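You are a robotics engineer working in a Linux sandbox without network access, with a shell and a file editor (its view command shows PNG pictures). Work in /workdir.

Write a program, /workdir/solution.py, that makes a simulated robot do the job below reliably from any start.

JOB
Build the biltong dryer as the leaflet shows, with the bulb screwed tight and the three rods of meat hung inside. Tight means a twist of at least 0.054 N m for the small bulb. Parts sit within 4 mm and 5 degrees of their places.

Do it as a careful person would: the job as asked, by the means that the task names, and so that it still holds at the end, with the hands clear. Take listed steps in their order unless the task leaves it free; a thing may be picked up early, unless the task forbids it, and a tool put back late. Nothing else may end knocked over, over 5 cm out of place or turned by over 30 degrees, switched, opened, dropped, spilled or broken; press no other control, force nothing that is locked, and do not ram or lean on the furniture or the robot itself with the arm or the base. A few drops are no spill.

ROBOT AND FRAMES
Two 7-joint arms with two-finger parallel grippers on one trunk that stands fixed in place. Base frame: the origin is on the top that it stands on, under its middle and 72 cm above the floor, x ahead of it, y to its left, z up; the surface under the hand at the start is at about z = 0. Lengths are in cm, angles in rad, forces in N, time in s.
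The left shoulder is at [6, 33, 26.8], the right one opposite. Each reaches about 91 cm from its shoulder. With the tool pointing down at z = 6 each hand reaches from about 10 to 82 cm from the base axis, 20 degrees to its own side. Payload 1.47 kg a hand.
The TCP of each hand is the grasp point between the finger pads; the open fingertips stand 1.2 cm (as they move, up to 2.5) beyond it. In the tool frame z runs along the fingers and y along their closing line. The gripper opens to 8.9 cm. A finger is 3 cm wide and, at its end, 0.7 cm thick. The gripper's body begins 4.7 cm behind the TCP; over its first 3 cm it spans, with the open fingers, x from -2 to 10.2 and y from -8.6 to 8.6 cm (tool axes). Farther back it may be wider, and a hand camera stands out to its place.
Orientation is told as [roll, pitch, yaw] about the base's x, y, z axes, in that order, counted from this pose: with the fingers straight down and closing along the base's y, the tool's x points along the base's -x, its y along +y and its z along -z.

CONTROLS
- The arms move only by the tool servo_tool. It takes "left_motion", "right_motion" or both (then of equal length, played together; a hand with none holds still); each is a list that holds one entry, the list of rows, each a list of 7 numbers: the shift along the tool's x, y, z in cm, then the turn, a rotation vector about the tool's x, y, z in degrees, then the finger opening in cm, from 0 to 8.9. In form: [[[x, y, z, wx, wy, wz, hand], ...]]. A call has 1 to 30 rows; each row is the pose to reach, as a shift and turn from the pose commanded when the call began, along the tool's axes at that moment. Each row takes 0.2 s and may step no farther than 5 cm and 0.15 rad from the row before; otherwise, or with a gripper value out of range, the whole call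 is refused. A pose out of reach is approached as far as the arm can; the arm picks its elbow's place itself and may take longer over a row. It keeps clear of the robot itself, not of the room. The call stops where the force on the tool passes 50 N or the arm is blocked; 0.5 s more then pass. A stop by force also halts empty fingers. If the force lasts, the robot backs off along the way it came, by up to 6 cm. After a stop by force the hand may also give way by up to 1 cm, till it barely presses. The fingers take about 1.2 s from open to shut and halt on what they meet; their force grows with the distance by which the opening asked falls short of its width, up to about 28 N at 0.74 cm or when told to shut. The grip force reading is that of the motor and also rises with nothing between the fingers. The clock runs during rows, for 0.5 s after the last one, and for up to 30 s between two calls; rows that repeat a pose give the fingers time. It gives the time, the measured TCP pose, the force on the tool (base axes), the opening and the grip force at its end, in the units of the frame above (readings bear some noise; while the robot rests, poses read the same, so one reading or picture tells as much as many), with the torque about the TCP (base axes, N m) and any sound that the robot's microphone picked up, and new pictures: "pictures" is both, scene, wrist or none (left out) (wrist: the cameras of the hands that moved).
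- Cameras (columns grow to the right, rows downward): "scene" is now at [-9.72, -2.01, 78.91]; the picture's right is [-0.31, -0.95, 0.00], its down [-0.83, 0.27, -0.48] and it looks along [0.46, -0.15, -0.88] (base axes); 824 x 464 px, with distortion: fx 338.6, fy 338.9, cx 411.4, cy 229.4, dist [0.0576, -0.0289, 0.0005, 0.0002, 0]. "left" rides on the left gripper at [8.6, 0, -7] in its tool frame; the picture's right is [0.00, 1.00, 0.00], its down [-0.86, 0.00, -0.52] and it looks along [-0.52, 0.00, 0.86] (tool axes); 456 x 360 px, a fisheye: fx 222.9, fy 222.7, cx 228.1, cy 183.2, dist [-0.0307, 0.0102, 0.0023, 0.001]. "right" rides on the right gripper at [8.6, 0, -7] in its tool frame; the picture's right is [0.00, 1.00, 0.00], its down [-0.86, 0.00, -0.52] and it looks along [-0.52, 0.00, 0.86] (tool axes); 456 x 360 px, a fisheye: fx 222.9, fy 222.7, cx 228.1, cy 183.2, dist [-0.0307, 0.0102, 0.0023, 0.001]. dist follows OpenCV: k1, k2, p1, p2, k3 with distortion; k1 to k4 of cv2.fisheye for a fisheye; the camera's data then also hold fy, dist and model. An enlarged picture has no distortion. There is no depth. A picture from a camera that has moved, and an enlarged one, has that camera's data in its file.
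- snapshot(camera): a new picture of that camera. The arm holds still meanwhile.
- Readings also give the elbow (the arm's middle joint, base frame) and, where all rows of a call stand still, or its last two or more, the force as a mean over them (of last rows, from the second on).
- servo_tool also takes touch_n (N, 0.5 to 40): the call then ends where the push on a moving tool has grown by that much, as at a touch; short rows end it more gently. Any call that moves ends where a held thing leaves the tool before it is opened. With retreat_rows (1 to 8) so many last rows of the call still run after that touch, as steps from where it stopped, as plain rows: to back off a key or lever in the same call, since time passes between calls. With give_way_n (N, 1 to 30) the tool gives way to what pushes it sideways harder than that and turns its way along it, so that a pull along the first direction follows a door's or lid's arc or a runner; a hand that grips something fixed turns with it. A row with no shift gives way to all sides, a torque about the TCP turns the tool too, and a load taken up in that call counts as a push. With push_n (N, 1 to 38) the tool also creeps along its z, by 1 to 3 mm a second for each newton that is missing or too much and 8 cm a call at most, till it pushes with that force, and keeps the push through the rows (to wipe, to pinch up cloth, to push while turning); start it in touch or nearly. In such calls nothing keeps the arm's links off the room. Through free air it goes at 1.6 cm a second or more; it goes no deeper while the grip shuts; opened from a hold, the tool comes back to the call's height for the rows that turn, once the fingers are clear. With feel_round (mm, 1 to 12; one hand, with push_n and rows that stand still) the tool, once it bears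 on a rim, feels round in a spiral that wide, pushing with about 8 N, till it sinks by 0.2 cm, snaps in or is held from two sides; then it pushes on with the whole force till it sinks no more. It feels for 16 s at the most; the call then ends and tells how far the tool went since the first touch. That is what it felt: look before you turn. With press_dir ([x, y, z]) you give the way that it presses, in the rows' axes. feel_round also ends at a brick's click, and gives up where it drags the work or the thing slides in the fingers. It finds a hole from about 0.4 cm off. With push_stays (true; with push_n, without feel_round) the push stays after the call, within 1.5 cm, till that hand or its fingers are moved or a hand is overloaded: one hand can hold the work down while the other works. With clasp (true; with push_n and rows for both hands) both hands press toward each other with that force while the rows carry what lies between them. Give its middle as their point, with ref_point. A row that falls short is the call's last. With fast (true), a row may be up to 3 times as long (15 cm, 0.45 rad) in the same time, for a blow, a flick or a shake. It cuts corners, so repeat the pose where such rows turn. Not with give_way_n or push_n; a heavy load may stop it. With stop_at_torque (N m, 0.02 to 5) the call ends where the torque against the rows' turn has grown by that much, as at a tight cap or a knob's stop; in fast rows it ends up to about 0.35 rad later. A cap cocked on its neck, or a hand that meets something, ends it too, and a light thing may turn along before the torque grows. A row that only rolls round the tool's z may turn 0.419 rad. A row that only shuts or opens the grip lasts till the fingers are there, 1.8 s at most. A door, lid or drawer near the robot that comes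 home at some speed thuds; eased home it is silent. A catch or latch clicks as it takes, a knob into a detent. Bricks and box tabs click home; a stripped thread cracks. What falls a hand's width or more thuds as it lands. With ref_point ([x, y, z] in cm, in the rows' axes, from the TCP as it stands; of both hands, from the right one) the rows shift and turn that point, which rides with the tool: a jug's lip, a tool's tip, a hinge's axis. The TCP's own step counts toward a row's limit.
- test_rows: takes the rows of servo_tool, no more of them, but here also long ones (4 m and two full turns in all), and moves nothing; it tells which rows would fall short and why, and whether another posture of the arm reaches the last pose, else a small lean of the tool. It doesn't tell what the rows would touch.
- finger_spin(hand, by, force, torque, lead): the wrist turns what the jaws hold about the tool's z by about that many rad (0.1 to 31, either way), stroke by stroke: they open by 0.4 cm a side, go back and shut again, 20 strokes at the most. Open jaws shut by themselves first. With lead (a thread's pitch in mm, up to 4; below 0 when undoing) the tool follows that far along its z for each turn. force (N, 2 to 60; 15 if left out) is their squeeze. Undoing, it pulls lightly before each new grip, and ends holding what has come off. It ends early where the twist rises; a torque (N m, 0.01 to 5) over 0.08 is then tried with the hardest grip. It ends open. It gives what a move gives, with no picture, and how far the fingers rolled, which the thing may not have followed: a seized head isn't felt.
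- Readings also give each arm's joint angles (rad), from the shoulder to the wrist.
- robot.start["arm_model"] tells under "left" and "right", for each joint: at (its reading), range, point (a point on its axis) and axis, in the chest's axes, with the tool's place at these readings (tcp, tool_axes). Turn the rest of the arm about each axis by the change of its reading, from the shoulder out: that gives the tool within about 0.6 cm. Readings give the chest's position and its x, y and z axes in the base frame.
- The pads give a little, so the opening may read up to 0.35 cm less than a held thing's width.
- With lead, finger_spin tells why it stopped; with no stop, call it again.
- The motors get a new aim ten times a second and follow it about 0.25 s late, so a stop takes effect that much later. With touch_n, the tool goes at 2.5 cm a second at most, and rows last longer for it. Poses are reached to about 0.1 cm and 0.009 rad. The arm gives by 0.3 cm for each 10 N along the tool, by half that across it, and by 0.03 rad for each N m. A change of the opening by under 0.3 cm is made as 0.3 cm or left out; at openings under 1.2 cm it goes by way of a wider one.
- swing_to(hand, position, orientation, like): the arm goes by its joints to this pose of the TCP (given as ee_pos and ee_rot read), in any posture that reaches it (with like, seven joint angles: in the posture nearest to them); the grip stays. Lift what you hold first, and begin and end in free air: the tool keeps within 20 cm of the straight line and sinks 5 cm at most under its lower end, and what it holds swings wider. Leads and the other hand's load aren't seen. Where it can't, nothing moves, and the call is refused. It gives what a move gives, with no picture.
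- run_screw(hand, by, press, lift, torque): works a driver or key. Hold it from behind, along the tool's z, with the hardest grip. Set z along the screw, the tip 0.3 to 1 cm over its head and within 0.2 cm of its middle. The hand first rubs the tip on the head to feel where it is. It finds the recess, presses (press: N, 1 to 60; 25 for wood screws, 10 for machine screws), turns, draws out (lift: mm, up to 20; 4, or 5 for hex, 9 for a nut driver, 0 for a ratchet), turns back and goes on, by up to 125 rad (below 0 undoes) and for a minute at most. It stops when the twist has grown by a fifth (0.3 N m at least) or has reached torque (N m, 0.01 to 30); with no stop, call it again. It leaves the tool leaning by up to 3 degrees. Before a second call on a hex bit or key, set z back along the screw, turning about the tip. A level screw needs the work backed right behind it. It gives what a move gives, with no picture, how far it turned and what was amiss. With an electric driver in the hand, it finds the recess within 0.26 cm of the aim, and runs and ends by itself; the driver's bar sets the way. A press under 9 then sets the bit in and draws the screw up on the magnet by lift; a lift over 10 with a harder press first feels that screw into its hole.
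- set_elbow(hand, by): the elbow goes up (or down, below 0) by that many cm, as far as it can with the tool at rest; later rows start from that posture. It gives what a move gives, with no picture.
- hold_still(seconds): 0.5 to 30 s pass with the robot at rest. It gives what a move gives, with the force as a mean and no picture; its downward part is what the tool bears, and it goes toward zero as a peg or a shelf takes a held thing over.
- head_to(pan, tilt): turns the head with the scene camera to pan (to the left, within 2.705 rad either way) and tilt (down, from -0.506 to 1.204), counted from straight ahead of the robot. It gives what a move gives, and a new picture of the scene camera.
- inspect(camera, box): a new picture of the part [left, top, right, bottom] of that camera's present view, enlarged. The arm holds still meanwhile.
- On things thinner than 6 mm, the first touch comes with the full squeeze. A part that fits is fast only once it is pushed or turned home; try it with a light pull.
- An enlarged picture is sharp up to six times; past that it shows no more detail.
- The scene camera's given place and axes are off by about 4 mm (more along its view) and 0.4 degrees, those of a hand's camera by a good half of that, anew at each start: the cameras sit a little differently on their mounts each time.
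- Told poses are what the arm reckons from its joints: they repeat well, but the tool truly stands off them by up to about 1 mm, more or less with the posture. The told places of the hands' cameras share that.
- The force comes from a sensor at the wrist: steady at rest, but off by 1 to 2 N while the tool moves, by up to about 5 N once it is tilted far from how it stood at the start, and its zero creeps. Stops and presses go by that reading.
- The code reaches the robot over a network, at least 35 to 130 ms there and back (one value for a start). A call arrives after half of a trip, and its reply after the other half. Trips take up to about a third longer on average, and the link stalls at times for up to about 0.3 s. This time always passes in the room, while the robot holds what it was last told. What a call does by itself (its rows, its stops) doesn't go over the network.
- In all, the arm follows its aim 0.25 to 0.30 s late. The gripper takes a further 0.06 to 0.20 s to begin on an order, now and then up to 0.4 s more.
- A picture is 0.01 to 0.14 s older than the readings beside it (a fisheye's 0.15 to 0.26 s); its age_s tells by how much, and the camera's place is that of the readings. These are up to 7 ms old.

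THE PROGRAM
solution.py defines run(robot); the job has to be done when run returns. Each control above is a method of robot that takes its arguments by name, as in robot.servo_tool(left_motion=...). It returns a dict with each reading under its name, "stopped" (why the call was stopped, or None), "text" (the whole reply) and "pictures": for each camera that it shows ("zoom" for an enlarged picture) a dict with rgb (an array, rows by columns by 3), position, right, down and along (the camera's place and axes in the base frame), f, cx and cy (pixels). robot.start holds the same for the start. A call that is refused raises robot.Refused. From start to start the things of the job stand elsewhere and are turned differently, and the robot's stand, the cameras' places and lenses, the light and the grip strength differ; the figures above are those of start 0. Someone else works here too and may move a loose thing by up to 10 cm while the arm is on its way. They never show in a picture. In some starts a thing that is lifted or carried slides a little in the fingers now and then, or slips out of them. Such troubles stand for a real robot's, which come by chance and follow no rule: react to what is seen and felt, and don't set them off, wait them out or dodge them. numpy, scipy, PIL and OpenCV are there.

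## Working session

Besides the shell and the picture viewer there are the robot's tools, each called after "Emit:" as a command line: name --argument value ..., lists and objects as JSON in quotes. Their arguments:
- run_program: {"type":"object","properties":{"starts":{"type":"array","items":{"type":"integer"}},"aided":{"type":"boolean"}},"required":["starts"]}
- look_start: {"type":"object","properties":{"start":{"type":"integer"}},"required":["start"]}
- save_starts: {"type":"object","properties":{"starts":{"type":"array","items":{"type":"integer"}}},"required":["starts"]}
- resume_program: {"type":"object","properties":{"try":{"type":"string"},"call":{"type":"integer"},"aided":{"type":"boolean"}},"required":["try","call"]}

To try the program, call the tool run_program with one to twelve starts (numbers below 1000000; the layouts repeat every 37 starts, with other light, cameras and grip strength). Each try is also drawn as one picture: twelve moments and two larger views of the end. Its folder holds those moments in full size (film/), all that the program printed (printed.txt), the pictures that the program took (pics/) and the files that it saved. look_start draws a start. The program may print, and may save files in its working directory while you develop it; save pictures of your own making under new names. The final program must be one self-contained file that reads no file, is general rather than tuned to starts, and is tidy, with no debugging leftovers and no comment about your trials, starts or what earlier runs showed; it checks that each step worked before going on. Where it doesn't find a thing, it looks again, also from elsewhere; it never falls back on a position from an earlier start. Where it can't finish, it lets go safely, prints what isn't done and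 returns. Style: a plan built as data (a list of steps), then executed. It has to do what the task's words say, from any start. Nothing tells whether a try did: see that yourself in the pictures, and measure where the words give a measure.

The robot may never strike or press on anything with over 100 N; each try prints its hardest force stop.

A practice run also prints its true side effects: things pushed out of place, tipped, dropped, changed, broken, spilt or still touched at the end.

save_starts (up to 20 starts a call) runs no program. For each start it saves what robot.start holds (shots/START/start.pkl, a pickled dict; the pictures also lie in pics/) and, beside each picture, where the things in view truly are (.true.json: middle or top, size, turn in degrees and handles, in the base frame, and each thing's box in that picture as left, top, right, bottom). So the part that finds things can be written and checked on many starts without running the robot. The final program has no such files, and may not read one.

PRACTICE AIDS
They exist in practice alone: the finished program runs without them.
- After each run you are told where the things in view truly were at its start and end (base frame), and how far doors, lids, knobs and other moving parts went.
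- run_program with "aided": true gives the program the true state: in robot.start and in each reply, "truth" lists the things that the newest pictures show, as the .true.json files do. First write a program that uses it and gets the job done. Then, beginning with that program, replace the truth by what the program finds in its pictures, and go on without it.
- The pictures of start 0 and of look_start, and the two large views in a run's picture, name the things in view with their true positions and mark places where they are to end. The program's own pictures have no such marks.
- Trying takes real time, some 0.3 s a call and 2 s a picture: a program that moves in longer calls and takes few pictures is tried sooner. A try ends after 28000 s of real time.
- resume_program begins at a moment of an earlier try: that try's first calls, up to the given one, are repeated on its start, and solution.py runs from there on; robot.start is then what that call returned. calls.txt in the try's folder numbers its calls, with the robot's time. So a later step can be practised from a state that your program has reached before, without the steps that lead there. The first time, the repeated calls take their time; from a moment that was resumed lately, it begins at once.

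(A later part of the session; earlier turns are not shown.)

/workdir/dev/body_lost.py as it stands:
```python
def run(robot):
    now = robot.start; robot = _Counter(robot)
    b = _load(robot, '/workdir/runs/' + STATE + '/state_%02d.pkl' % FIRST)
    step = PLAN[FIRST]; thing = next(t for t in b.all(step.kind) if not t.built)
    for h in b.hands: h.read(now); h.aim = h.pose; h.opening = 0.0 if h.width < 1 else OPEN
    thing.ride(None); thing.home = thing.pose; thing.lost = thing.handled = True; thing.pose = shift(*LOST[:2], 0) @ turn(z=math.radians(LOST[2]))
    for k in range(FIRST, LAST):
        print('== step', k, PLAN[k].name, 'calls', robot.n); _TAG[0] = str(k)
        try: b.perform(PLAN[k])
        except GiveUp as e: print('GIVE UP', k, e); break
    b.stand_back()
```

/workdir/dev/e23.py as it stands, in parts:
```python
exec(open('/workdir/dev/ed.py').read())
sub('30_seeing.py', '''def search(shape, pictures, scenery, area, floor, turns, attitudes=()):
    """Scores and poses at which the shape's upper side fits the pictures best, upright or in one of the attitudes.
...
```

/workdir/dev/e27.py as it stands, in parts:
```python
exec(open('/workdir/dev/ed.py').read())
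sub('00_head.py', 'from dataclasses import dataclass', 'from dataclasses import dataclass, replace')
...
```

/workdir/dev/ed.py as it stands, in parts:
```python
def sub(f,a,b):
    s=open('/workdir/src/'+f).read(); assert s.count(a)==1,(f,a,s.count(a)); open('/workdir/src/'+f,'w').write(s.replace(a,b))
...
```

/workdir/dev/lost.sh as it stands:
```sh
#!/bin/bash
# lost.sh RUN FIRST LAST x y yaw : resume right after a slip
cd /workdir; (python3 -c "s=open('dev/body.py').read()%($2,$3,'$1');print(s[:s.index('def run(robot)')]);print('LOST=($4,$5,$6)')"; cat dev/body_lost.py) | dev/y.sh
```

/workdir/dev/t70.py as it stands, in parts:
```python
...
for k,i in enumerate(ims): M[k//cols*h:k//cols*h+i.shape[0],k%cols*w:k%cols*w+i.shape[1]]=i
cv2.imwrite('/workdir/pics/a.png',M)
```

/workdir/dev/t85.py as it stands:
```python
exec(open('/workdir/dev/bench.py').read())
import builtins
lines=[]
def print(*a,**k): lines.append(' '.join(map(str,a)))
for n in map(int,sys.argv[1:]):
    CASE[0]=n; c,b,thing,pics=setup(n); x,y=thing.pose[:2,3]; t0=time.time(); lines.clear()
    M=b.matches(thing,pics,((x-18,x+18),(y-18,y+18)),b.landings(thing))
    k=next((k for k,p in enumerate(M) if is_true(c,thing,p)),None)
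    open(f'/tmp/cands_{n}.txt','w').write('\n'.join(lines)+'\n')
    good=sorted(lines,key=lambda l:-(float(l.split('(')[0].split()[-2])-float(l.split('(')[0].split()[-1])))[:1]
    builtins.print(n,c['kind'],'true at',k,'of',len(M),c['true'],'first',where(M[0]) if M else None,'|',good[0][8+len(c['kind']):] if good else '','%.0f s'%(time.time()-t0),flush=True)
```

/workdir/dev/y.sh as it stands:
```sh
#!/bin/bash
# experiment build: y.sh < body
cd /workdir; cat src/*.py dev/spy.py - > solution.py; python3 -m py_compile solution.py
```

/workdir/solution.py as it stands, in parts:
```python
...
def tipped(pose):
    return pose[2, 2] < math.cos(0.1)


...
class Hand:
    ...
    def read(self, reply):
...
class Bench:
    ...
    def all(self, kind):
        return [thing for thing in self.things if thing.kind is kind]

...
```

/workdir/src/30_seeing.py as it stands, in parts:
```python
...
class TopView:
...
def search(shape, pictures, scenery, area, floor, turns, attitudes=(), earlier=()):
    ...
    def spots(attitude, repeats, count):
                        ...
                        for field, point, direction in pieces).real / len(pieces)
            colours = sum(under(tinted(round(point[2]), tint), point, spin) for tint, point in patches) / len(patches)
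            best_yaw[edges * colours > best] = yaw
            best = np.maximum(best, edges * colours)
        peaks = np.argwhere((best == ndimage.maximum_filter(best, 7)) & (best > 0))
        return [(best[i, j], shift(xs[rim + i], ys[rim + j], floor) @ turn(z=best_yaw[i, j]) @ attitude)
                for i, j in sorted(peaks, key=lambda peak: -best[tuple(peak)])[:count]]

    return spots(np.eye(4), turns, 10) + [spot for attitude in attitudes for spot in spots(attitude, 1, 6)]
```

Emit:
resume_program --try "068_start152" --call 217

```text
start 152: the program ran to its end; ended at 651 s after 122 calls; force stops 0; side effects: none; picture: runs/069_start152/film.png
truly, at the start (base frame, cm): dryer base middle [31.0, -13.5, 2.2], turned -90.0 degrees; bulb guard middle [61.0, 15.8, 3.3], turned -131.0 degrees; drip dish middle [24.5, 36.6, 2.0], turned 144.0 degrees; end board middle [48.1, 23.0, 8.1], turned 180.0 degrees; window pane middle [39.5, 23.0, 7.4], turned -90.0 degrees; drip dish middle [24.6, 24.6, 2.0], turned -26.0 degrees; end board middle [52.7, 23.0, 8.1], turned 180.0 degrees; window pane middle [43.7, 23.0, 7.4], turned -90.0 degrees; rod of biltong middle [51.4, -51.2, 8.6], turned -89.0 degrees; rod of biltong middle [55.6, -51.2, 8.6], turned -89.0 degrees; rod of biltong middle [59.8, -51.1, 8.6], turned -89.0 degrees; dryer lid middle [34.3, -56.9, 2.3], turned -166.0 degrees; round fan middle [18.0, 13.5, 1.5], turned -90.0 degrees; small bulb middle [34.1, 19.0, 3.3], turned -90.0 degrees; panel rack middle [38.5, 23.0, 1.6], turned -90.0 degrees; biltong dryer leaflet middle [54.5, -14.7, 13.3], turned -90.0 degrees
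truly, at the end (base frame, cm): dryer base middle [31.0, -13.5, 2.2], turned -90.0 degrees; bulb guard middle [31.2, -13.5, 5.7], turned -176.0 degrees; drip dish middle [31.3, -6.6, 2.3], turned 90.0 degrees; end board middle [31.2, -25.0, 8.4], turned 90.0 degrees; window pane middle [36.8, -13.6, 9.1], turned -90.0 degrees; drip dish middle [31.2, -20.2, 2.3], turned -90.0 degrees; end board middle [31.3, -2.0, 8.4], turned -90.0 degrees; window pane middle [25.8, -13.5, 9.1], turned -90.0 degrees; rod of biltong middle [51.4, -51.2, 8.6], turned -89.0 degrees; rod of biltong middle [55.6, -51.2, 8.6], turned -89.0 degrees; rod of biltong middle [59.8, -51.1, 8.6], turned -89.0 degrees; dryer lid middle [34.3, -56.9, 2.3], turned -166.0 degrees; round fan middle [18.0, 13.5, 1.5], turned -90.0 degrees; panel rack middle [38.4, 23.0, 1.6], turned -90.0 degrees; rod stand middle [46.4, -51.3, 7.1], turned -89.0 degrees
```

```bash
cd /workdir; grep -v "cand\|elbow\|no reach" runs/069_start152/log.txt | cut -c1-170 | head -40; sed -n '96,112p' runs/067_start151/calls.txt | tr '\n' ';'; dev/lost.sh 068_start151 1 2 11.3 20.9 0
```

```text
== step 5 stand the left board in its slot calls 202
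   examine end board 0.81 0.80 0.40 0.39 0.39 0.38 (52.89 22.81 2.73 y0.0 t36.5) -> (52.98 22.78 2.77 y-0.2 t36.9) 9
  take left (45.80 22.80 16.10 y179.8 t8.9) put (31.24 0.42 16.03 y-89.9 t45.8)
   examine end board 0.90 0.42 0.40 (52.98 22.78 2.77 y-0.2 t36.9) -> (52.87 22.81 2.72 y0.1 t36.7) 10
   examine end board 0.85 (52.87 22.81 2.72 y0.1 t36.7) -> (52.93 22.82 2.73 y0.2 t36.6) 12
   near 0.96
   gripped 516.1 [45.84, 22.87, 16.16] F [-0.3, -0.3, 0.0] T [0.1, -0.05, 0.0] w 5.49   
   examine end board 0.85 (52.93 22.82 2.73 y0.2 t36.6) -> (52.86 22.84 2.72 y0.3 t36.4) 13
   base 0.77 (31.17 -13.47 -0.01 y-0.0 t0.1)
    load 0 0 0.90 [-0.066  0.025  0.109  0.002 -0.05   0.001]
   sight (31.15 -13.48 -0.01 y-0.1 t0.1) held 0.90 [-0.037  0.016  0.053  0.001 -0.054  0.   ] ['0.97', '0.88', '0.91'] 14
   base 0.79 (31.18 -13.46 0.01 y0.0 t0.1)
    load 0 0 0.94 [-0.027  0.006  0.071 -0.002  0.004 -0.003]
   sight (31.17 -13.47 0.01 y0.0 t0.1) held 0.94 [-0.024  0.009  0.061 -0.002  0.004 -0.003] ['1.00', '0.94', '0.99'] 17
   stop 533.9 [31.11, 0.35, 16.02] F [-0.6, -0.5, 0.2] T [0.02, -0.03, 0.02] w 5.49 the force on the tool changed by as much  
   lowered to -0.07 (0, 0)
   base 0.78 (31.16 -13.40 -0.01 y-0.1 t0.1)
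   examine end board 0.95 0.94 (31.17 -1.89 1.04 y89.9 t0.1) -> (31.05 -1.91 1.01 y89.8 t0.0) 22
   planned 0.95 [-0.019  0.127 -0.027  0.002 -0.    -0.002]
   placed [-0.019  0.127 -0.027  0.002 -0.    -0.002]
== step 6 slide the far pane down its grooves calls 258
  take left (39.46 23.02 13.76 y89.9 t0.0) put (36.63 -13.41 15.48 y89.9 t0.1)
   examine rack 0.69 (38.46 23.02 -0.02 y-0.1 t0.0) -> (38.40 23.01 -0.03 y-0.0 t0.1) 24
   examine pane 0.71 (39.40 23.01 0.67 y-0.0 t0.1) -> (39.44 22.99 0.66 y0.0 t0.1) 23
   examine pane 0.76 (39.44 22.99 0.66 y0.0 t0.1) -> (39.45 23.08 0.61 y-0.1 t0.4) 26
   near 0.90
   gripped 558.9 [39.39, 22.97, 13.61] F [-0.6, -0.5, 0.0] T [0.08, -0.08, 0.0] w 0.75   
   examine pane 0.70 (39.45 23.08 0.61 y-0.1 t0.4) -> (39.43 23.09 0.61 y-0.1 t0.3) 27
   base 0.79 (31.19 -13.41 0.03 y0.1 t0.2)
    load 0 0 0.79 [-0.09  -0.026 -0.114 -0.002  0.006 -0.003]
   sight (31.19 -13.41 0.03 y0.1 t0.2) held 0.79 [-0.127 -0.024 -0.144 -0.001  0.004 -0.004] ['0.70', '0.81', '0.86'] 28
   stop 570.2 [36.63, -13.57, 28.67] F [-0.5, -0.4, -1.6] T [0.04, -0.11, 0.01] w 0.75 the force on the tool changed by as much  
   lowered to 13.29 (0, 0)
   base 0.80 (31.18 -13.42 0.05 y0.1 t0.2)
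    load 0 0 0.79 [ 0.052 -0.01   0.022 -0.003 -0.    -0.001]
   sight (31.17 -13.42 0.06 y0.1 t0.2) held 0.79 [ 0.035 -0.016  0.011 -0.004 -0.    -0.   ] ['0.87', '0.76', '0.85'] 31
   stop 588.3 [36.63, -13.57, 15.31] F [-0.9, -0.1, -0.2] T [0.0, -0.13, 0.01] w 0.75 the force on the tool changed by as much  
   lowered to -0.10 (0, 0)
   base 0.81 (31.20 -13.34 0.02 y-0.0 t0.1)
   examine pane 0.79 0.79 (36.70 -13.35 2.42 y-0.0 t0.1) -> (36.62 -13.46 2.37 y-0.1 t0.4) 36
96 266.9 s test_rows;97 267.0 s test_rows;98 267.2 s test_rows;99 267.3 s test_rows;100 273.6 s servo_tool;101 273.7 s inspect;102 273.8 s inspect;103 279.3 s servo_tool;104 279.4 s inspect;105 283.1 s servo_tool;106 285.2 s servo_tool;107 285.3 s inspect;108 286.2 s test_rows;109 287.7 s servo_tool;110 289.1 s test_rows;111 289.2 s test_rows;112 289.3 s test_rows;
```

```bash
cd /workdir && python - <<'EOF'
exec(open('/workdir/dev/ed.py').read())
sub('30_seeing.py', '''    return spots(np.eye(4), turns, 10) + [spot for attitude in attitudes for spot in spots(attitude, 1, 6)]''',
'''    wanted = [(np.eye(4), turns, 10)] + [(attitude, 1, 6 if tipped(attitude) else 2) for attitude in attitudes]
    return [spot for arguments in wanted for spot in spots(*arguments)]''')
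EOF
(timeout 240 python dev/t85.py 9 23 62 2 42 44 > /tmp/a.log 2>&1 &  timeout 240 python dev/t85.py 68 66 60 26 56 24 > /tmp/b.log 2>&1; wait); cat /tmp/a.log /tmp/b.log | cut -c1-150; bash dev/final.sh; diff dev/solution_067.py solution.py | grep '^>' | cut -c3-
```

```text
9 end board true at 0 of 4 [46.26, 17.35, 3.13, -11.9, 0.1] first (46.30 17.42 3.01 y-11.7 t0.0) |  0.24 0.78 0.00 (46.30 17.42 3.01 y-11.7 t0.0) 91 s
23 fan true at 0 of 17 [19.05, 26.87, -0.02, 0.0, 0.1] first (19.08 26.91 0.01 y-0.0 t1.5) |  0.34 0.71 0.00 (19.08 26.91 0.01 y-0.0 t1.5) 39 s
62 dish true at 0 of 14 [28.82, 29.8, 0.63, -72.8, 0.8] first (28.95 29.87 0.80 y107.1 t3.2) |  0.55 0.57 0.00 (28.95 29.87 0.80 y107.1 t3.2) 63 s
68 end board true at 0 of 1 [33.47, -0.62, 2.43, 83.4, 0.1] first (33.55 -0.59 2.33 y83.0 t0.1) |  0.25 0.60 0.00 (33.55 -0.59 2.33 y83.0 t0.1) 93 s
66 dish true at 0 of 20 [29.25, 11.79, 0.76, 12.1, 0.6] first (29.21 12.10 0.49 y11.4 t0.8) |  0.23 0.57 0.00 (29.43 11.36 1.67 y-168.4 t21.2) 61 s
60 lid true at 0 of 5 [35.42, -28.38, 0.69, -4.7, 0.3] first (35.46 -28.39 0.67 y175.4 t0.2) |  0.57 0.72 0.00 (35.46 -28.39 0.67 y175.4 t0.2) 76 s
  2090  11969 100569 solution.py
0
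from dataclasses import dataclass, replace
def search(shape, pictures, scenery, area, floor, turns, attitudes=(), earlier=()):
    Upright, it repeats so often in a full turn. Tipped, it gains little from edges that earlier pictures show too."""
    new_edges = functools.cache(lambda z: view(z).edges - 0.9 * TopView(earlier, solids, xs, ys, floor + z).edges)
        edges_at = new_edges if tipped(attitude) else lambda z: view(z).edges
        pieces = [(edges_at(round(2 * point[2]) / 2), point, complex(*unit(half[:2])))
                  for point, half in zip(middles[level], halves[level])]
            edges = sum(under(field, point, spin) * complex(direction * spin).conjugate() ** 2
                        for field, point, direction in pieces).real / len(pieces)
    wanted = [(np.eye(4), turns, 10)] + [(attitude, 1, 6 if tipped(attitude) else 2) for attitude in attitudes]
    return [spot for arguments in wanted for spot in spots(*arguments)]
    def fit_tipped(self, pictures, scenery):
        """Fits a stand-in whose top is about right, sliding it and swinging it about that. Returns the support."""
        top, hinged = self.kind.top, Shape()
        hinged.include(self.shape, inverse(top))
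        hung = Body(hinged, self.pose @ top, LOOSE)
        _, half_length, height = self.shape.corners.max(axis=0)
        for slide in (0.55 * half_length, 0.15 * half_length):
            share = locate(hung, pictures, (0, slide, 0.08 * height, 0, 0.22, 0), scenery, 3, 0)
        self.pose = hung.pose @ inverse(top)
        return share

CHANCE = 0.2
def distinct(spots, middle):
    """The scored poses, without those that are much like one before."""
    kept = []
    for score, pose in spots:
        if not any(distance(pose @ middle, other @ middle) < 1.5 and alignment(pose, other) > 0.95 for other in kept):
            kept.append(pose)
            yield score, pose


        self.things, self.layout, self.surveyed = [], [], []
    def possible(self, thing, pose, apart=2.0):
        """Whether the thing can have that pose: not sunk into the table, and so far apart from the others of its kind,
        on which it may lean unless they are built in."""
        sunk = tipped(pose) and apply(pose, thing.shape.corners)[:, 2].min() < -0.7
        twins = [(twin.pose, twin.kind.top if twin.built else np.eye(4))
                 for twin in self.all(thing.kind) if twin is not thing]
        return not sunk and all(distance(pose @ spot, twin @ spot) > apart for twin, spot in twins)

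    def background(self, thing):
        """The survey's pictures, screened where this thing stood then, and any other that has been taken since."""
        gone = [entry for other, placed in self.layout if other in thing.group or other.handled for entry in placed]
        return [Picture(picture.data, picture.mount, None, picture.screens + gone) for picture in self.surveyed]

    def staleness(self, thing, pose):
        """By how much more than chance a tipped thing's edges lie on ones that were there before it can have been."""
        share, _ = support(Body(thing.shape, pose), self.background(thing), self.scenery(thing))
        return max(0.0, share - CHANCE) if tipped(pose) else 0.0

        spots = search(stand_in.shape, pictures, scenery, area, kind.floor, kind.turns, attitudes,
                       self.background(thing))
        spots = sorted((spot for spot in spots if self.possible(thing, spot[1], 3.0)), key=lambda spot: -spot[0])
        for is_tipped, count, overlap in ((False, 3, 0.05), (True, 24, 1.0)):
            clear = ((score, pose) for score, pose in spots if tipped(pose) == is_tipped and score > kind.match
                     and clearance(footprint, [pose], others, 0.0) > -overlap)
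            for score, pose in itertools.islice(distinct(clear, kind.middle) if is_tipped else clear, count):
                fits = score * share > kind.match
                # A tipped thing leans on others, and is so easily imagined that it has to fit better.
                if is_tipped:
                    share = stand_in.fit_tipped(pictures, scenery) - self.staleness(thing, stand_in.pose)
                    fits = share > 0.38 and clearance(kind.middle[None, :3, 3], [stand_in.pose], others) > 0
                if fits and self.possible(thing, stand_in.pose):
        self.layout, self.surveyed = [(thing, thing.placed()) for thing in self.things], wide
            share = locate(seen, pictures, (span, span, 0, 0, 0, 0), self.scenery(*thing.group))
            fits.append((share if self.possible(thing, seen.pose) else 0.0, seen.pose))
            share = self.examine(thing, pictures, 1.0, starts)
            fits.append((share - self.staleness(thing, thing.pose), thing.pose))
        It may have fallen over, above all if it has been in the fingers, and a round one may have rolled far."""
        around, landings = ((x - 18, x + 18), (y - 18, y + 18)), self.landings(thing)
        fits = self.verify(thing, self.matches(thing, pictures, around, landings if thing.handled else ()))
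        if any(thing.kind.tipping) and all(share < SURE for share, _ in fits):
            fits += self.verify(thing, self.matches(thing, pictures, around, landings))
        thing.handled |= thing.pose[2, 2] < 0.7
            gripped = thing.pose
            seen = self.examine(thing, [self.close_up(hand.camera, thing)], 0.5) > LIKELY
            thing.move_to(gripped)
    def turn_over(self, step, thing, hold):
        held_out = shift(*HANDOVER) @ turn(z=side * PI) @ hold.offer
        showing = Step('hold it out', thing.kind, inverse(self.base.pose) @ held_out, 0, 0, hold=hold)
        offer = self.pick_up(showing, thing)
        """Gets the part into a hand, held so that it can be put in. Where that cannot be done as it lies, a small one
        is moved first, and a flat one that leans is taken as if it lay."""
        def take(hold):
            if hold.offer is None:
                return self.pick_up(replace(step, hold=hold), thing)
            return self.turn_over(step, thing, hold)

        usual = hold_for(thing)
            return take(usual)
            if self.carried:
                raise
            if thing.kind in SIDE_HOLDS:
            elif tipped(thing.pose) and RESCUES.get(thing.kind, usual) is not usual:
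                return take(RESCUES[thing.kind])
```

```bash
cd /workdir && cp solution.py dev/solution_070.py && rm -rf dev/src_070 && cp -r src dev/src_070 && grep -nE "open\(|DBG|pickle|np\.load|imwrite|truth" solution.py
```

```text
(no output)
```

Emit:
run_program --starts '[157,158,159,160,161,162,163,164,165,166,167,168]'

```text
start 157: the program ran to its end; ended at 944 s after 528 calls; force stops 0; side effects: none; picture: runs/070_start157/film.png
truly, at the start (base frame, cm): dryer base middle [31.1, 1.5, 2.2], turned -90.0 degrees; bulb guard middle [34.1, 28.4, 4.0], turned -90.0 degrees; drip dish middle [34.0, 51.2, 2.0], turned -28.0 degrees; end board middle [49.0, 39.3, 8.1], turned 180.0 degrees; window pane middle [40.4, 39.4, 7.4], turned -90.0 degrees; drip dish middle [25.5, 39.1, 2.0], turned -91.0 degrees; end board middle [53.6, 39.3, 8.1], turned 180.0 degrees; window pane middle [44.6, 39.3, 7.4], turned -90.0 degrees; rod of biltong middle [47.1, -39.5, 8.6], turned -102.0 degrees; rod of biltong middle [51.2, -40.3, 8.6], turned -102.0 degrees; rod of biltong middle [55.3, -41.2, 8.6], turned -102.0 degrees; dryer lid middle [25.8, -40.5, 2.1], turned 82.0 degrees; round fan middle [22.5, 52.4, 2.1], turned 122.0 degrees; small bulb middle [35.0, 35.4, 3.3], turned -90.0 degrees; biltong dryer leaflet middle [56.0, 1.3, 13.3], turned -87.0 degrees; panel rack middle [39.4, 39.4, 1.6], turned -90.0 degrees
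truly, at the end (base frame, cm): dryer base middle [31.0, 1.5, 2.2], turned -90.0 degrees; bulb guard middle [31.2, 1.6, 5.7], turned -120.0 degrees; drip dish middle [31.2, 8.2, 2.3], turned -90.0 degrees; end board middle [31.1, -10.0, 8.4], turned 90.0 degrees; drip dish middle [31.2, -5.4, 2.3], turned 90.0 degrees; end board middle [31.1, 13.0, 8.4], turned -90.0 degrees; window pane middle [25.5, 1.5, 9.1], turned -90.0 degrees; rod of biltong middle [27.8, 1.5, 10.2], turned 90.0 degrees; dryer lid middle [31.0, 1.5, 16.6], turned 90.0 degrees; round fan middle [31.1, 1.5, 18.3], turned 32.0 degrees; rod stand middle [42.1, -38.5, 7.1], turned -101.0 degrees; panel rack middle [39.4, 39.4, 1.6], turned -90.0 degrees
set the right dish in its pocket: the dish slipped from the fingers
The dryer is built.

start 158: the program ran to its end; ended at 797 s after 466 calls; force stops 0; side effects: none; picture: runs/070_start158/film.png
truly, at the start (base frame, cm): dryer base middle [31.0, -13.5, 2.2], turned -90.0 degrees; bulb guard middle [38.0, 5.7, 3.3], turned -14.0 degrees; drip dish middle [17.6, 39.7, 1.3], turned -130.0 degrees; end board middle [48.1, 23.0, 8.1], turned 180.0 degrees; window pane middle [39.5, 23.0, 7.4], turned -90.0 degrees; drip dish middle [27.3, 25.0, 2.0], turned -90.0 degrees; end board middle [52.7, 23.0, 8.1], turned 180.0 degrees; window pane middle [43.7, 23.0, 7.4], turned -90.0 degrees; rod of biltong middle [44.6, -54.2, 8.6], turned -95.0 degrees; rod of biltong middle [48.8, -54.5, 8.6], turned -95.0 degrees; rod of biltong middle [53.0, -54.9, 8.6], turned -95.0 degrees; dryer lid middle [23.8, -52.9, 2.3], turned 160.0 degrees; round fan middle [25.5, 16.0, 2.2], turned -90.0 degrees; small bulb middle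 [34.1, 19.0, 3.3], turned -90.0 degrees; biltong dryer leaflet middle [53.5, -13.5, 13.3], turned -90.0 degrees; panel rack middle [38.5, 23.0, 1.6], turned -90.0 degrees
truly, at the end (base frame, cm): dryer base middle [31.0, -13.5, 2.2], turned -90.0 degrees; bulb guard middle [31.2, -13.5, 5.7], turned -29.0 degrees; drip dish middle [31.1, -20.2, 2.3], turned 90.0 degrees; end board middle [31.1, -25.0, 8.4], turned 90.0 degrees; window pane middle [36.7, -13.6, 9.1], turned -90.0 degrees; drip dish middle [31.2, -6.8, 2.3], turned -90.0 degrees; end board middle [31.2, -2.0, 8.4], turned -90.0 degrees; window pane middle [25.6, -13.5, 9.1], turned -90.0 degrees; rod of biltong middle [34.3, -13.4, 10.2], turned -90.0 degrees; rod of biltong middle [50.5, -54.6, 10.1], turned -96.0 degrees; rod of biltong middle [53.0, -54.9, 8.6], turned -95.0 degrees; dryer lid middle [23.7, -52.9, 2.3], turned 160.0 degrees; round fan middle [25.5, 16.0, 2.2], turned -90.0 degrees; rod stand middle [39.6, -53.7, 7.1], turned -95.0 degrees; panel rack middle [38.5, 23.0, 1.6], turned -90.0 degrees
hang the near rod in its notches: the rod slipped from the fingers
hang the near rod in its notches: the rod was not where it had been
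Stopped: the rod is nowhere to be seen. Not done: hang the near rod in its notches; hang the middle rod in its notches; put on the lid; set the fan in the collar.

start 159: the program ran to its end; ended at 843 s after 474 calls; force stops 0; side effects: none; picture: runs/070_start159/film.png
truly, at the start (base frame, cm): dryer base middle [31.0, -13.5, 2.2], turned -90.0 degrees; bulb guard middle [32.6, 4.6, 3.3], turned 174.0 degrees; drip dish middle [24.3, 34.7, 2.0], turned -54.0 degrees; end board middle [48.1, 23.0, 8.1], turned 180.0 degrees; window pane middle [39.5, 23.0, 7.4], turned -90.0 degrees; drip dish middle [26.8, 20.3, 2.0], turned -172.0 degrees; end board middle [52.7, 23.0, 8.1], turned 180.0 degrees; window pane middle [43.7, 23.0, 7.4], turned -90.0 degrees; rod of biltong middle [43.5, -50.0, 8.6], turned -90.0 degrees; rod of biltong middle [47.7, -50.0, 8.6], turned -90.0 degrees; rod of biltong middle [51.9, -50.0, 8.6], turned -90.0 degrees; dryer lid middle [26.3, -56.5, 2.3], turned 133.0 degrees; round fan middle [6.9, 22.4, 1.5], turned 86.0 degrees; small bulb middle [34.1, 19.0, 3.3], turned -90.0 degrees; biltong dryer leaflet middle [53.5, -13.5, 13.3], turned -90.0 degrees; panel rack middle [38.5, 23.0, 1.6], turned -90.0 degrees
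truly, at the end (base frame, cm): dryer base middle [31.0, -13.5, 2.2], turned -90.0 degrees; bulb guard middle [31.2, -13.5, 5.7], turned 159.0 degrees; drip dish middle [31.2, -6.6, 2.3], turned 90.0 degrees; end board middle [31.1, -25.0, 8.4], turned 90.0 degrees; drip dish middle [31.2, -20.3, 2.3], turned 90.0 degrees; end board middle [31.1, -2.0, 8.4], turned -90.0 degrees; window pane middle [25.6, -13.5, 9.1], turned -90.0 degrees; rod of biltong middle [28.0, -13.4, 10.2], turned 90.0 degrees; dryer lid middle [31.1, -13.5, 16.6], turned -90.0 degrees; round fan middle [31.1, -13.5, 18.3], turned 116.0 degrees; rod stand middle [38.4, -50.0, 7.1], turned -90.0 degrees; panel rack middle [38.4, 23.0, 1.6], turned -90.0 degrees
The dryer is built.

start 160: the program ran to its end; ended at 864 s after 499 calls; force stops 0; side effects: none; picture: runs/070_start160/film.png
truly, at the start (base frame, cm): dryer base middle [26.0, -8.5, 2.2], turned -90.0 degrees; bulb guard middle [28.7, 17.5, 4.0], turned -91.0 degrees; drip dish middle [26.8, 45.5, 1.7], turned 175.0 degrees; end board middle [43.6, 28.3, 8.1], turned 179.0 degrees; window pane middle [35.0, 28.4, 7.4], turned -91.0 degrees; drip dish middle [22.8, 30.6, 2.0], turned -91.0 degrees; end board middle [48.2, 28.3, 8.1], turned 179.0 degrees; window pane middle [39.2, 28.4, 7.4], turned -91.0 degrees; rod of biltong middle [36.1, -48.5, 8.6], turned -87.0 degrees; rod of biltong middle [40.3, -48.3, 8.6], turned -87.0 degrees; rod of biltong middle [44.5, -48.1, 8.6], turned -87.0 degrees; dryer lid middle [15.1, -53.7, 2.3], turned 157.0 degrees; round fan middle [16.4, 21.6, 1.9], turned -157.0 degrees; small bulb middle [29.6, 24.5, 3.3], turned -91.0 degrees; panel rack middle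 [34.0, 28.5, 1.6], turned -91.0 degrees; biltong dryer leaflet middle [49.9, -8.5, 13.3], turned -89.0 degrees
truly, at the end (base frame, cm): dryer base middle [26.0, -8.4, 2.2], turned -90.0 degrees; drip dish middle [26.1, -1.6, 2.3], turned 90.0 degrees; end board middle [26.2, -19.8, 8.4], turned 90.0 degrees; drip dish middle [26.2, -15.2, 2.3], turned -90.0 degrees; end board middle [26.1, 3.1, 8.4], turned -90.0 degrees; window pane middle [20.6, -8.4, 9.1], turned -90.0 degrees; rod of biltong middle [22.9, -8.2, 10.2], turned 90.0 degrees; dryer lid middle [26.1, -8.4, 16.6], turned -90.0 degrees; round fan middle [26.1, -8.5, 18.3], turned -173.0 degrees; rod stand middle [31.0, -48.7, 7.1], turned -87.0 degrees; panel rack middle [33.9, 28.5, 1.6], turned -91.0 degrees
set the guard over the bulb: the guard was not where it had been
The dryer is built.

start 161: the program ran to its end; ended at 863 s after 480 calls; force stops 0; side effects: none; picture: runs/070_start161/film.png
truly, at the start (base frame, cm): dryer base middle [31.0, -13.5, 2.2], turned -90.0 degrees; bulb guard middle [32.9, 5.8, 3.3], turned 10.0 degrees; drip dish middle [21.2, 36.8, 1.9], turned -154.0 degrees; end board middle [47.9, 24.5, 8.1], turned 179.0 degrees; window pane middle [39.3, 24.6, 7.4], turned -91.0 degrees; drip dish middle [27.1, 26.7, 2.0], turned -91.0 degrees; end board middle [52.5, 24.5, 8.1], turned 179.0 degrees; window pane middle [43.5, 24.6, 7.4], turned -91.0 degrees; rod of biltong middle [44.1, -51.1, 8.6], turned -91.0 degrees; rod of biltong middle [48.3, -51.2, 8.6], turned -91.0 degrees; rod of biltong middle [52.5, -51.3, 8.6], turned -91.0 degrees; dryer lid middle [28.3, -60.2, 2.2], turned 91.0 degrees; round fan middle [34.1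, 39.4, 2.0], turned 94.0 degrees; small bulb middle [33.8, 20.7, 3.3], turned -91.0 degrees; panel rack middle [38.3, 24.6, 1.6], turned -91.0 degrees; biltong dryer leaflet middle [55.9, -12.3, 13.3], turned -88.0 degrees
truly, at the end (base frame, cm): dryer base middle [31.0, -13.4, 2.2], turned -90.0 degrees; bulb guard middle [31.2, -13.4, 5.7], turned -5.0 degrees; drip dish middle [31.2, -20.3, 2.3], turned 91.0 degrees; end board middle [31.2, -25.0, 8.4], turned 90.0 degrees; drip dish middle [31.3, -6.7, 2.3], turned -90.0 degrees; end board middle [31.2, -1.9, 8.4], turned -90.0 degrees; window pane middle [25.6, -13.5, 9.1], turned -90.0 degrees; rod of biltong middle [28.0, -13.5, 10.2], turned 90.0 degrees; dryer lid middle [31.3, -13.5, 16.6], turned -90.0 degrees; round fan middle [31.3, -13.5, 18.3], turned 36.0 degrees; rod stand middle [39.0, -51.0, 7.1], turned -91.0 degrees; panel rack middle [38.2, 24.6, 1.6], turned -91.0 degrees
stand the left board in its slot: the end board slipped from the fingers
The dryer is built.

start 162: the program ran to its end; ended at 825 s after 483 calls; force stops 0; side effects: none; picture: runs/070_start162/film.png
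truly, at the start (base frame, cm): dryer base middle [31.1, 6.5, 2.2], turned -90.0 degrees; bulb guard middle [34.2, 32.9, 4.0], turned -90.0 degrees; drip dish middle [11.4, 43.8, 1.3], turned -16.0 degrees; end board middle [49.0, 43.9, 8.1], turned -180.0 degrees; window pane middle [40.4, 43.9, 7.4], turned -90.0 degrees; drip dish middle [31.8, 58.9, 1.8], turned 99.0 degrees; end board middle [53.6, 43.9, 8.1], turned -180.0 degrees; window pane middle [44.6, 43.9, 7.4], turned -90.0 degrees; rod of biltong middle [53.7, -31.5, 8.6], turned -94.0 degrees; rod of biltong middle [57.9, -31.8, 8.6], turned -94.0 degrees; rod of biltong middle [62.1, -32.1, 8.6], turned -94.0 degrees; dryer lid middle [33.2, -34.6, 2.2], turned -103.0 degrees; round fan middle [26.4, 36.8, 2.2], turned -90.0 degrees; small bulb middle [35.0, 39.9, 3.3], turned -90.0 degrees; biltong dryer leaflet middle [53.5, 6.5, 13.3], turned -90.0 degrees; rod stand middle [48.7, -31.2, 7.1], turned -94.0 degrees
truly, at the end (base frame, cm): dryer base middle [31.1, 6.6, 2.2], turned -90.0 degrees; bulb guard middle [31.3, 6.6, 5.7], turned -135.0 degrees; drip dish middle [31.3, 13.5, 2.3], turned -90.0 degrees; end board middle [31.3, -4.9, 8.4], turned 90.0 degrees; drip dish middle [31.2, -0.3, 2.3], turned 90.0 degrees; end board middle [31.3, 18.1, 8.4], turned -90.0 degrees; window pane middle [25.7, 6.6, 9.1], turned -90.0 degrees; rod of biltong middle [28.1, 6.6, 10.2], turned 90.0 degrees; dryer lid middle [31.3, 6.6, 16.6], turned -90.0 degrees; round fan middle [31.3, 6.6, 18.3], turned 180.0 degrees; panel rack middle [39.4, 43.9, 1.6], turned -90.0 degrees; rod stand middle [48.6, -31.2, 7.1], turned -94.0 degrees
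The dryer is built.

start 163: the program ran to its end; ended at 864 s after 474 calls; force stops 0; side effects: none; picture: runs/070_start163/film.png
truly, at the start (base frame, cm): dryer base middle [31.1, -3.5, 2.2], turned -90.0 degrees; bulb guard middle [36.4, 16.4, 3.6], turned 87.0 degrees; drip dish middle [36.2, 52.2, 1.3], turned 94.0 degrees; end board middle [48.1, 33.0, 8.1], turned 180.0 degrees; window pane middle [39.5, 33.0, 7.4], turned -90.0 degrees; drip dish middle [17.8, 42.3, 1.7], turned 95.0 degrees; end board middle [52.7, 33.0, 8.1], turned 180.0 degrees; window pane middle [43.7, 33.0, 7.4], turned -90.0 degrees; rod of biltong middle [48.5, -42.8, 8.6], turned -95.0 degrees; rod of biltong middle [52.7, -43.1, 8.6], turned -95.0 degrees; rod of biltong middle [56.8, -43.5, 8.6], turned -95.0 degrees; dryer lid middle [35.7, -48.4, 2.3], turned -97.0 degrees; round fan middle [25.5, 26.0, 2.2], turned -90.0 degrees; small bulb middle [34.1, 29.0, 3.3], turned -90.0 degrees; panel rack middle [38.5, 33.0, 1.6], turned -90.0 degrees; biltong dryer leaflet middle [54.9, -4.3, 13.3], turned -90.0 degrees
truly, at the end (base frame, cm): dryer base middle [31.0, -3.4, 2.2], turned -90.0 degrees; bulb guard middle [31.1, -3.3, 5.7], turned 57.0 degrees; drip dish middle [31.1, 3.3, 2.3], turned 91.0 degrees; end board middle [31.1, -14.9, 8.4], turned 90.0 degrees; drip dish middle [31.2, -10.1, 2.3], turned -90.0 degrees; end board middle [31.2, 8.1, 8.4], turned -90.0 degrees; window pane middle [25.6, -3.3, 9.1], turned -90.0 degrees; rod of biltong middle [28.0, -3.4, 10.2], turned 90.0 degrees; dryer lid middle [31.1, -3.4, 16.6], turned -90.0 degrees; round fan middle [31.2, -3.5, 18.3], turned -150.0 degrees; panel rack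 middle [38.5, 33.0, 1.6], turned -90.0 degrees; rod stand middle [43.5, -42.3, 7.1], turned -95.0 degrees
The dryer is built.

start 164: the program ran to its end; ended at 867 s after 525 calls; force stops 0; side effects: none; picture: runs/070_start164/film.png
truly, at the start (base frame, cm): dryer base middle [31.0, -8.5, 2.2], turned -90.0 degrees; bulb guard middle [33.3, 37.1, 4.0], turned -91.0 degrees; drip dish middle [30.4, 46.1, 1.3], turned 108.0 degrees; end board middle [48.1, 28.0, 8.1], turned 180.0 degrees; window pane middle [39.5, 28.0, 7.4], turned -90.0 degrees; drip dish middle [26.6, 24.8, 2.0], turned -96.0 degrees; end board middle [52.7, 28.0, 8.1], turned 180.0 degrees; window pane middle [43.7, 28.0, 7.4], turned -90.0 degrees; rod of biltong middle [42.5, -46.2, 8.6], turned -90.0 degrees; rod of biltong middle [46.7, -46.1, 8.6], turned -90.0 degrees; rod of biltong middle [50.9, -46.1, 8.6], turned -90.0 degrees; dryer lid middle [29.1, -51.8, 2.3], turned -109.0 degrees; round fan middle [6.1, 18.9, 1.5], turned -134.0 degrees; small bulb middle [34.1, 24.0, 3.3], turned -90.0 degrees; biltong dryer leaflet middle [55.4, -9.4, 13.3], turned -91.0 degrees; rod stand middle [37.5, -46.2, 7.1], turned -90.0 degrees
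truly, at the end (base frame, cm): dryer base middle [31.0, -8.2, 2.2], turned -91.0 degrees; bulb guard middle [31.2, -8.2, 5.7], turned -166.0 degrees; drip dish middle [31.0, -14.9, 2.3], turned -91.0 degrees; end board middle [30.9, -19.7, 8.4], turned 89.0 degrees; drip dish middle [31.2, -1.3, 2.3], turned -91.0 degrees; end board middle [31.2, 3.3, 8.4], turned -91.0 degrees; window pane middle [25.5, -8.2, 9.1], turned -91.0 degrees; rod of biltong middle [34.2, -8.2, 10.2], turned -91.0 degrees; rod of biltong middle [27.9, -8.1, 10.2], turned 89.0 degrees; rod of biltong middle [31.1, -8.1, 10.2], turned -91.0 degrees; dryer lid middle [31.0, -8.2, 16.6], turned -91.0 degrees; round fan middle [31.0, -8.2, 18.3], turned -90.0 degrees; rod stand middle [37.3, -46.1, 7.1], turned -90.0 degrees; panel rack middle [38.5, 28.0, 1.6], turned -90.0 degrees
set the fan in the collar: the fan was not where it had been
The dryer is built.

start 165: the program ran to its end; ended at 827 s after 472 calls; force stops 0; side effects: none; picture: runs/070_start165/film.png
truly, at the start (base frame, cm): dryer base middle [26.1, 1.5, 2.2], turned -90.0 degrees; bulb guard middle [57.9, 33.3, 3.3], turned -127.0 degrees; drip dish middle [9.3, 50.9, 1.3], turned -146.0 degrees; end board middle [44.3, 38.3, 8.1], turned -180.0 degrees; window pane middle [35.7, 38.2, 7.4], turned -90.0 degrees; drip dish middle [23.5, 40.1, 2.0], turned -90.0 degrees; end board middle [48.9, 38.3, 8.1], turned -180.0 degrees; window pane middle [39.9, 38.2, 7.4], turned -90.0 degrees; rod of biltong middle [42.6, -39.4, 8.6], turned -103.0 degrees; rod of biltong middle [46.7, -40.3, 8.6], turned -103.0 degrees; rod of biltong middle [50.8, -41.3, 8.6], turned -103.0 degrees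; dryer lid middle [29.7, -36.5, 2.3], turned -103.0 degrees; round fan middle [30.0, 58.6, 1.5], turned 104.0 degrees; small bulb middle [30.3, 34.1, 3.3], turned -90.0 degrees; biltong dryer leaflet middle [48.5, 1.5, 13.3], turned -90.0 degrees; panel rack middle [34.7, 38.2, 1.6], turned -90.0 degrees
truly, at the end (base frame, cm): dryer base middle [26.1, 1.5, 2.2], turned -90.0 degrees; bulb guard middle [26.2, 1.5, 5.7], turned 173.0 degrees; drip dish middle [26.2, -5.2, 2.3], turned 90.0 degrees; end board middle [26.3, -10.0, 8.4], turned 90.0 degrees; drip dish middle [26.3, 8.2, 2.3], turned -90.0 degrees; end board middle [26.2, 13.1, 8.4], turned -90.0 degrees; window pane middle [20.7, 1.5, 9.1], turned -90.0 degrees; rod of biltong middle [23.0, 1.6, 10.2], turned 90.0 degrees; dryer lid middle [26.2, 1.5, 16.6], turned -90.0 degrees; round fan middle [26.3, 1.6, 18.3], turned -1.0 degrees; rod stand middle [37.7, -38.3, 7.1], turned -103.0 degrees; panel rack middle [34.7, 38.2, 1.6], turned -90.0 degrees
The dryer is built.

start 166: the program ran to its end; ended at 934 s after 583 calls; force stops 0; side effects: none; picture: runs/070_start166/film.png
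truly, at the start (base frame, cm): dryer base middle [27.5, 11.4, 2.2], turned -90.0 degrees; bulb guard middle [30.9, 30.8, 3.3], turned 111.0 degrees; drip dish middle [24.5, 62.8, 1.9], turned 155.0 degrees; end board middle [43.1, 48.0, 8.1], turned 180.0 degrees; window pane middle [34.5, 48.0, 7.4], turned -90.0 degrees; drip dish middle [19.6, 41.3, 2.0], turned -173.0 degrees; end board middle [47.7, 48.0, 8.1], turned 180.0 degrees; window pane middle [38.7, 48.0, 7.4], turned -90.0 degrees; rod of biltong middle [41.4, -27.3, 8.6], turned -90.0 degrees; rod of biltong middle [45.6, -27.3, 8.6], turned -90.0 degrees; rod of biltong middle [49.8, -27.2, 8.6], turned -90.0 degrees; dryer lid middle [28.2, -27.4, 2.3], turned -90.0 degrees; round fan middle [6.3, 56.3, 1.5], turned 143.0 degrees; small bulb middle [29.1, 44.0, 3.3], turned -90.0 degrees; biltong dryer leaflet middle [51.4, 10.4, 13.3], turned -98.0 degrees; rod stand middle [36.4, -27.3, 7.1], turned -90.0 degrees
truly, at the end (base frame, cm): dryer base middle [27.5, 11.4, 2.2], turned -90.0 degrees; bulb guard middle [27.7, 11.4, 5.7], turned 66.0 degrees; drip dish middle [27.6, 4.6, 2.3], turned 91.0 degrees; end board middle [27.6, -0.1, 8.4], turned 90.0 degrees; drip dish middle [27.6, 18.3, 2.3], turned -90.0 degrees; end board middle [27.6, 22.9, 8.4], turned -90.0 degrees; window pane middle [22.0, 11.4, 9.1], turned -90.0 degrees; rod of biltong middle [24.4, 11.5, 10.2], turned 90.0 degrees; dryer lid middle [27.5, 11.5, 16.6], turned -90.0 degrees; round fan middle [27.6, 11.5, 18.3], turned 8.0 degrees; rod stand middle [36.1, -27.3, 7.1], turned -90.0 degrees; panel rack middle [33.5, 48.0, 1.6], turned -90.0 degrees
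set the left dish in its pocket: the dish slipped from the fingers
set the left dish in its pocket: the dish slipped from the fingers
The dryer is built.

start 167: the program ran to its end; ended at 810 s after 476 calls; force stops 0; side effects: none; picture: runs/070_start167/film.png
truly, at the start (base frame, cm): dryer base middle [31.0, -13.5, 2.2], turned -90.0 degrees; bulb guard middle [33.3, 13.1, 4.0], turned -91.0 degrees; drip dish middle [30.3, 39.8, 1.8], turned -134.0 degrees; end board middle [48.3, 23.9, 8.1], turned 179.0 degrees; window pane middle [39.7, 24.0, 7.4], turned -91.0 degrees; drip dish middle [10.6, 20.2, 1.3], turned 8.0 degrees; end board middle [52.9, 23.8, 8.1], turned 179.0 degrees; window pane middle [43.9, 24.0, 7.4], turned -91.0 degrees; rod of biltong middle [43.5, -50.0, 8.6], turned -90.0 degrees; rod of biltong middle [47.7, -50.0, 8.6], turned -90.0 degrees; rod of biltong middle [51.9, -50.0, 8.6], turned -90.0 degrees; dryer lid middle [28.3, -57.3, 2.3], turned -112.0 degrees; round fan middle [6.7, 10.5, 1.5], turned -169.0 degrees; small bulb middle [34.3, 20.1, 3.3], turned -91.0 degrees; biltong dryer leaflet middle [54.1, -13.3, 13.3], turned -91.0 degrees; panel rack middle [38.7, 24.0, 1.6], turned -91.0 degrees
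truly, at the end (base frame, cm): dryer base middle [31.0, -13.4, 2.2], turned -90.0 degrees; bulb guard middle [31.1, -13.4, 5.7], turned -121.0 degrees; drip dish middle [31.2, -20.3, 2.3], turned 90.0 degrees; end board middle [31.1, -24.9, 8.4], turned 90.0 degrees; drip dish middle [31.2, -6.6, 2.3], turned 91.0 degrees; end board middle [31.2, -1.9, 8.4], turned -90.0 degrees; window pane middle [25.6, -13.4, 9.1], turned -90.0 degrees; rod of biltong middle [28.0, -13.4, 10.2], turned 90.0 degrees; dryer lid middle [31.3, -13.5, 16.6], turned -90.0 degrees; round fan middle [31.3, -13.5, 18.3], turned -154.0 degrees; rod stand middle [38.4, -50.0, 7.1], turned -90.0 degrees; panel rack middle [38.6, 24.1, 1.6], turned -91.0 degrees
The dryer is built.

start 168: the program ran to its end; ended at 917 s after 504 calls; force stops 0; side effects: none; picture: runs/070_start168/film.png
truly, at the start (base frame, cm): dryer base middle [31.0, -3.5, 2.2], turned -90.0 degrees; bulb guard middle [61.2, 29.1, 3.3], turned -50.0 degrees; drip dish middle [20.3, 49.6, 1.7], turned 179.0 degrees; end board middle [48.1, 33.0, 8.1], turned 180.0 degrees; window pane middle [39.5, 33.0, 7.4], turned -90.0 degrees; drip dish middle [27.3, 35.0, 2.0], turned -90.0 degrees; end board middle [52.7, 33.0, 8.1], turned 180.0 degrees; window pane middle [43.7, 33.0, 7.4], turned -90.0 degrees; rod of biltong middle [48.6, -44.0, 8.6], turned -98.0 degrees; rod of biltong middle [52.7, -44.7, 8.6], turned -98.0 degrees; rod of biltong middle [56.9, -45.3, 8.6], turned -98.0 degrees; dryer lid middle [38.7, -46.6, 2.3], turned -99.0 degrees; round fan middle [17.3, 26.9, 1.5], turned -13.0 degrees; small bulb middle [34.1, 29.0, 3.3], turned -90.0 degrees; biltong dryer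 leaflet middle [53.8, -3.4, 13.3], turned -90.0 degrees; panel rack middle [38.5, 33.0, 1.6], turned -90.0 degrees
truly, at the end (base frame, cm): dryer base middle [31.0, -3.3, 2.2], turned -90.0 degrees; bulb guard middle [31.1, -3.3, 5.7], turned -95.0 degrees; drip dish middle [31.0, -10.2, 2.3], turned 90.0 degrees; end board middle [31.1, -14.8, 8.4], turned 90.0 degrees; drip dish middle [31.0, 3.4, 2.3], turned -90.0 degrees; end board middle [31.0, 8.1, 8.4], turned -90.0 degrees; window pane middle [25.5, -3.3, 9.1], turned -90.0 degrees; rod of biltong middle [27.9, -3.3, 10.2], turned 90.0 degrees; dryer lid middle [31.1, -3.3, 16.6], turned -90.0 degrees; round fan middle [31.1, -3.4, 18.3], turned -27.0 degrees; rod stand middle [43.4, -43.3, 7.1], turned -98.0 degrees; panel rack middle [38.4, 33.0, 1.6], turned -90.0 degrees
set the left dish in its pocket: the dish was not where it had been
The dryer is built.
```

```bash
cd /workdir && cmp solution.py dev/solution_070.py && cat > dev/t88.py <<'EOF'
import cv2,glob,sys,numpy as np
run=sys.argv[1]; ims=[]
for s in sys.argv[2:]:
    P=sorted(glob.glob(f'/workdir/runs/{run}_start{s}/pics/*.png'),key=lambda f:int(f.split('/')[-1].split('_')[0]))
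    names=[f.split('/')[-1] for f in P]
    runs=[k for k in range(len(P)-4) if all('zoom' in n for n in names[k:k+5]) and int(names[k+4][:3])-int(names[k][:3])==4]
    a=cv2.imread(P[runs[-1]+4]); b=cv2.imread(P[-1]); e=cv2.imread(sorted(glob.glob(f'/workdir/runs/{run}_start{s}/film/*.png'))[-1])
    h,w=e.shape[:2]; e=e[int(.1*h):int(.8*h),int(.2*w):int(.8*w)]
    row=[cv2.resize(i,(430,250),interpolation=cv2.INTER_AREA) for i in (a,e)]
    im=np.hstack(row); cv2.putText(im,s,(4,18),0,.7,(0,255,255),2); ims.append(im)
if len(ims)%2: ims.append(ims[0]*0)
cv2.imwrite('/workdir/pics/a.png',np.vstack([np.hstack(ims[k:k+2]) for k in range(0,len(ims),2)]))
EOF
python dev/t88.py 070 157 159 160 161 162 163 164 165 166 167 168; P=runs/070_start158/pics; ls $P | grep png | tail -45 | tr '\n' ' '
```

```text
379_zoom.png 385_zoom.png 386_zoom.png 387_zoom.png 388_zoom.png 389_zoom.png 390_zoom.png 392_zoom.png 393_zoom.png 400_zoom.png 401_zoom.png 402_right.png 404_zoom.png 407_zoom.png 416_zoom.png 417_zoom.png 420_zoom.png 423_right.png 424_scene.png 427_right.png 430_right.png 433_right.png 437_scene.png 440_zoom.png 443_left.png 446_left.png 449_left.png 452_zoom.png 455_left.png 458_left.png 462_left.png 465_left.png 469_left.png 472_zoom.png 476_zoom.png 479_right.png 482_right.png 485_right.png 488_zoom.png 492_right.png 496_right.png 499_right.png 503_zoom.png 504_zoom.png 505_scene.png 
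```

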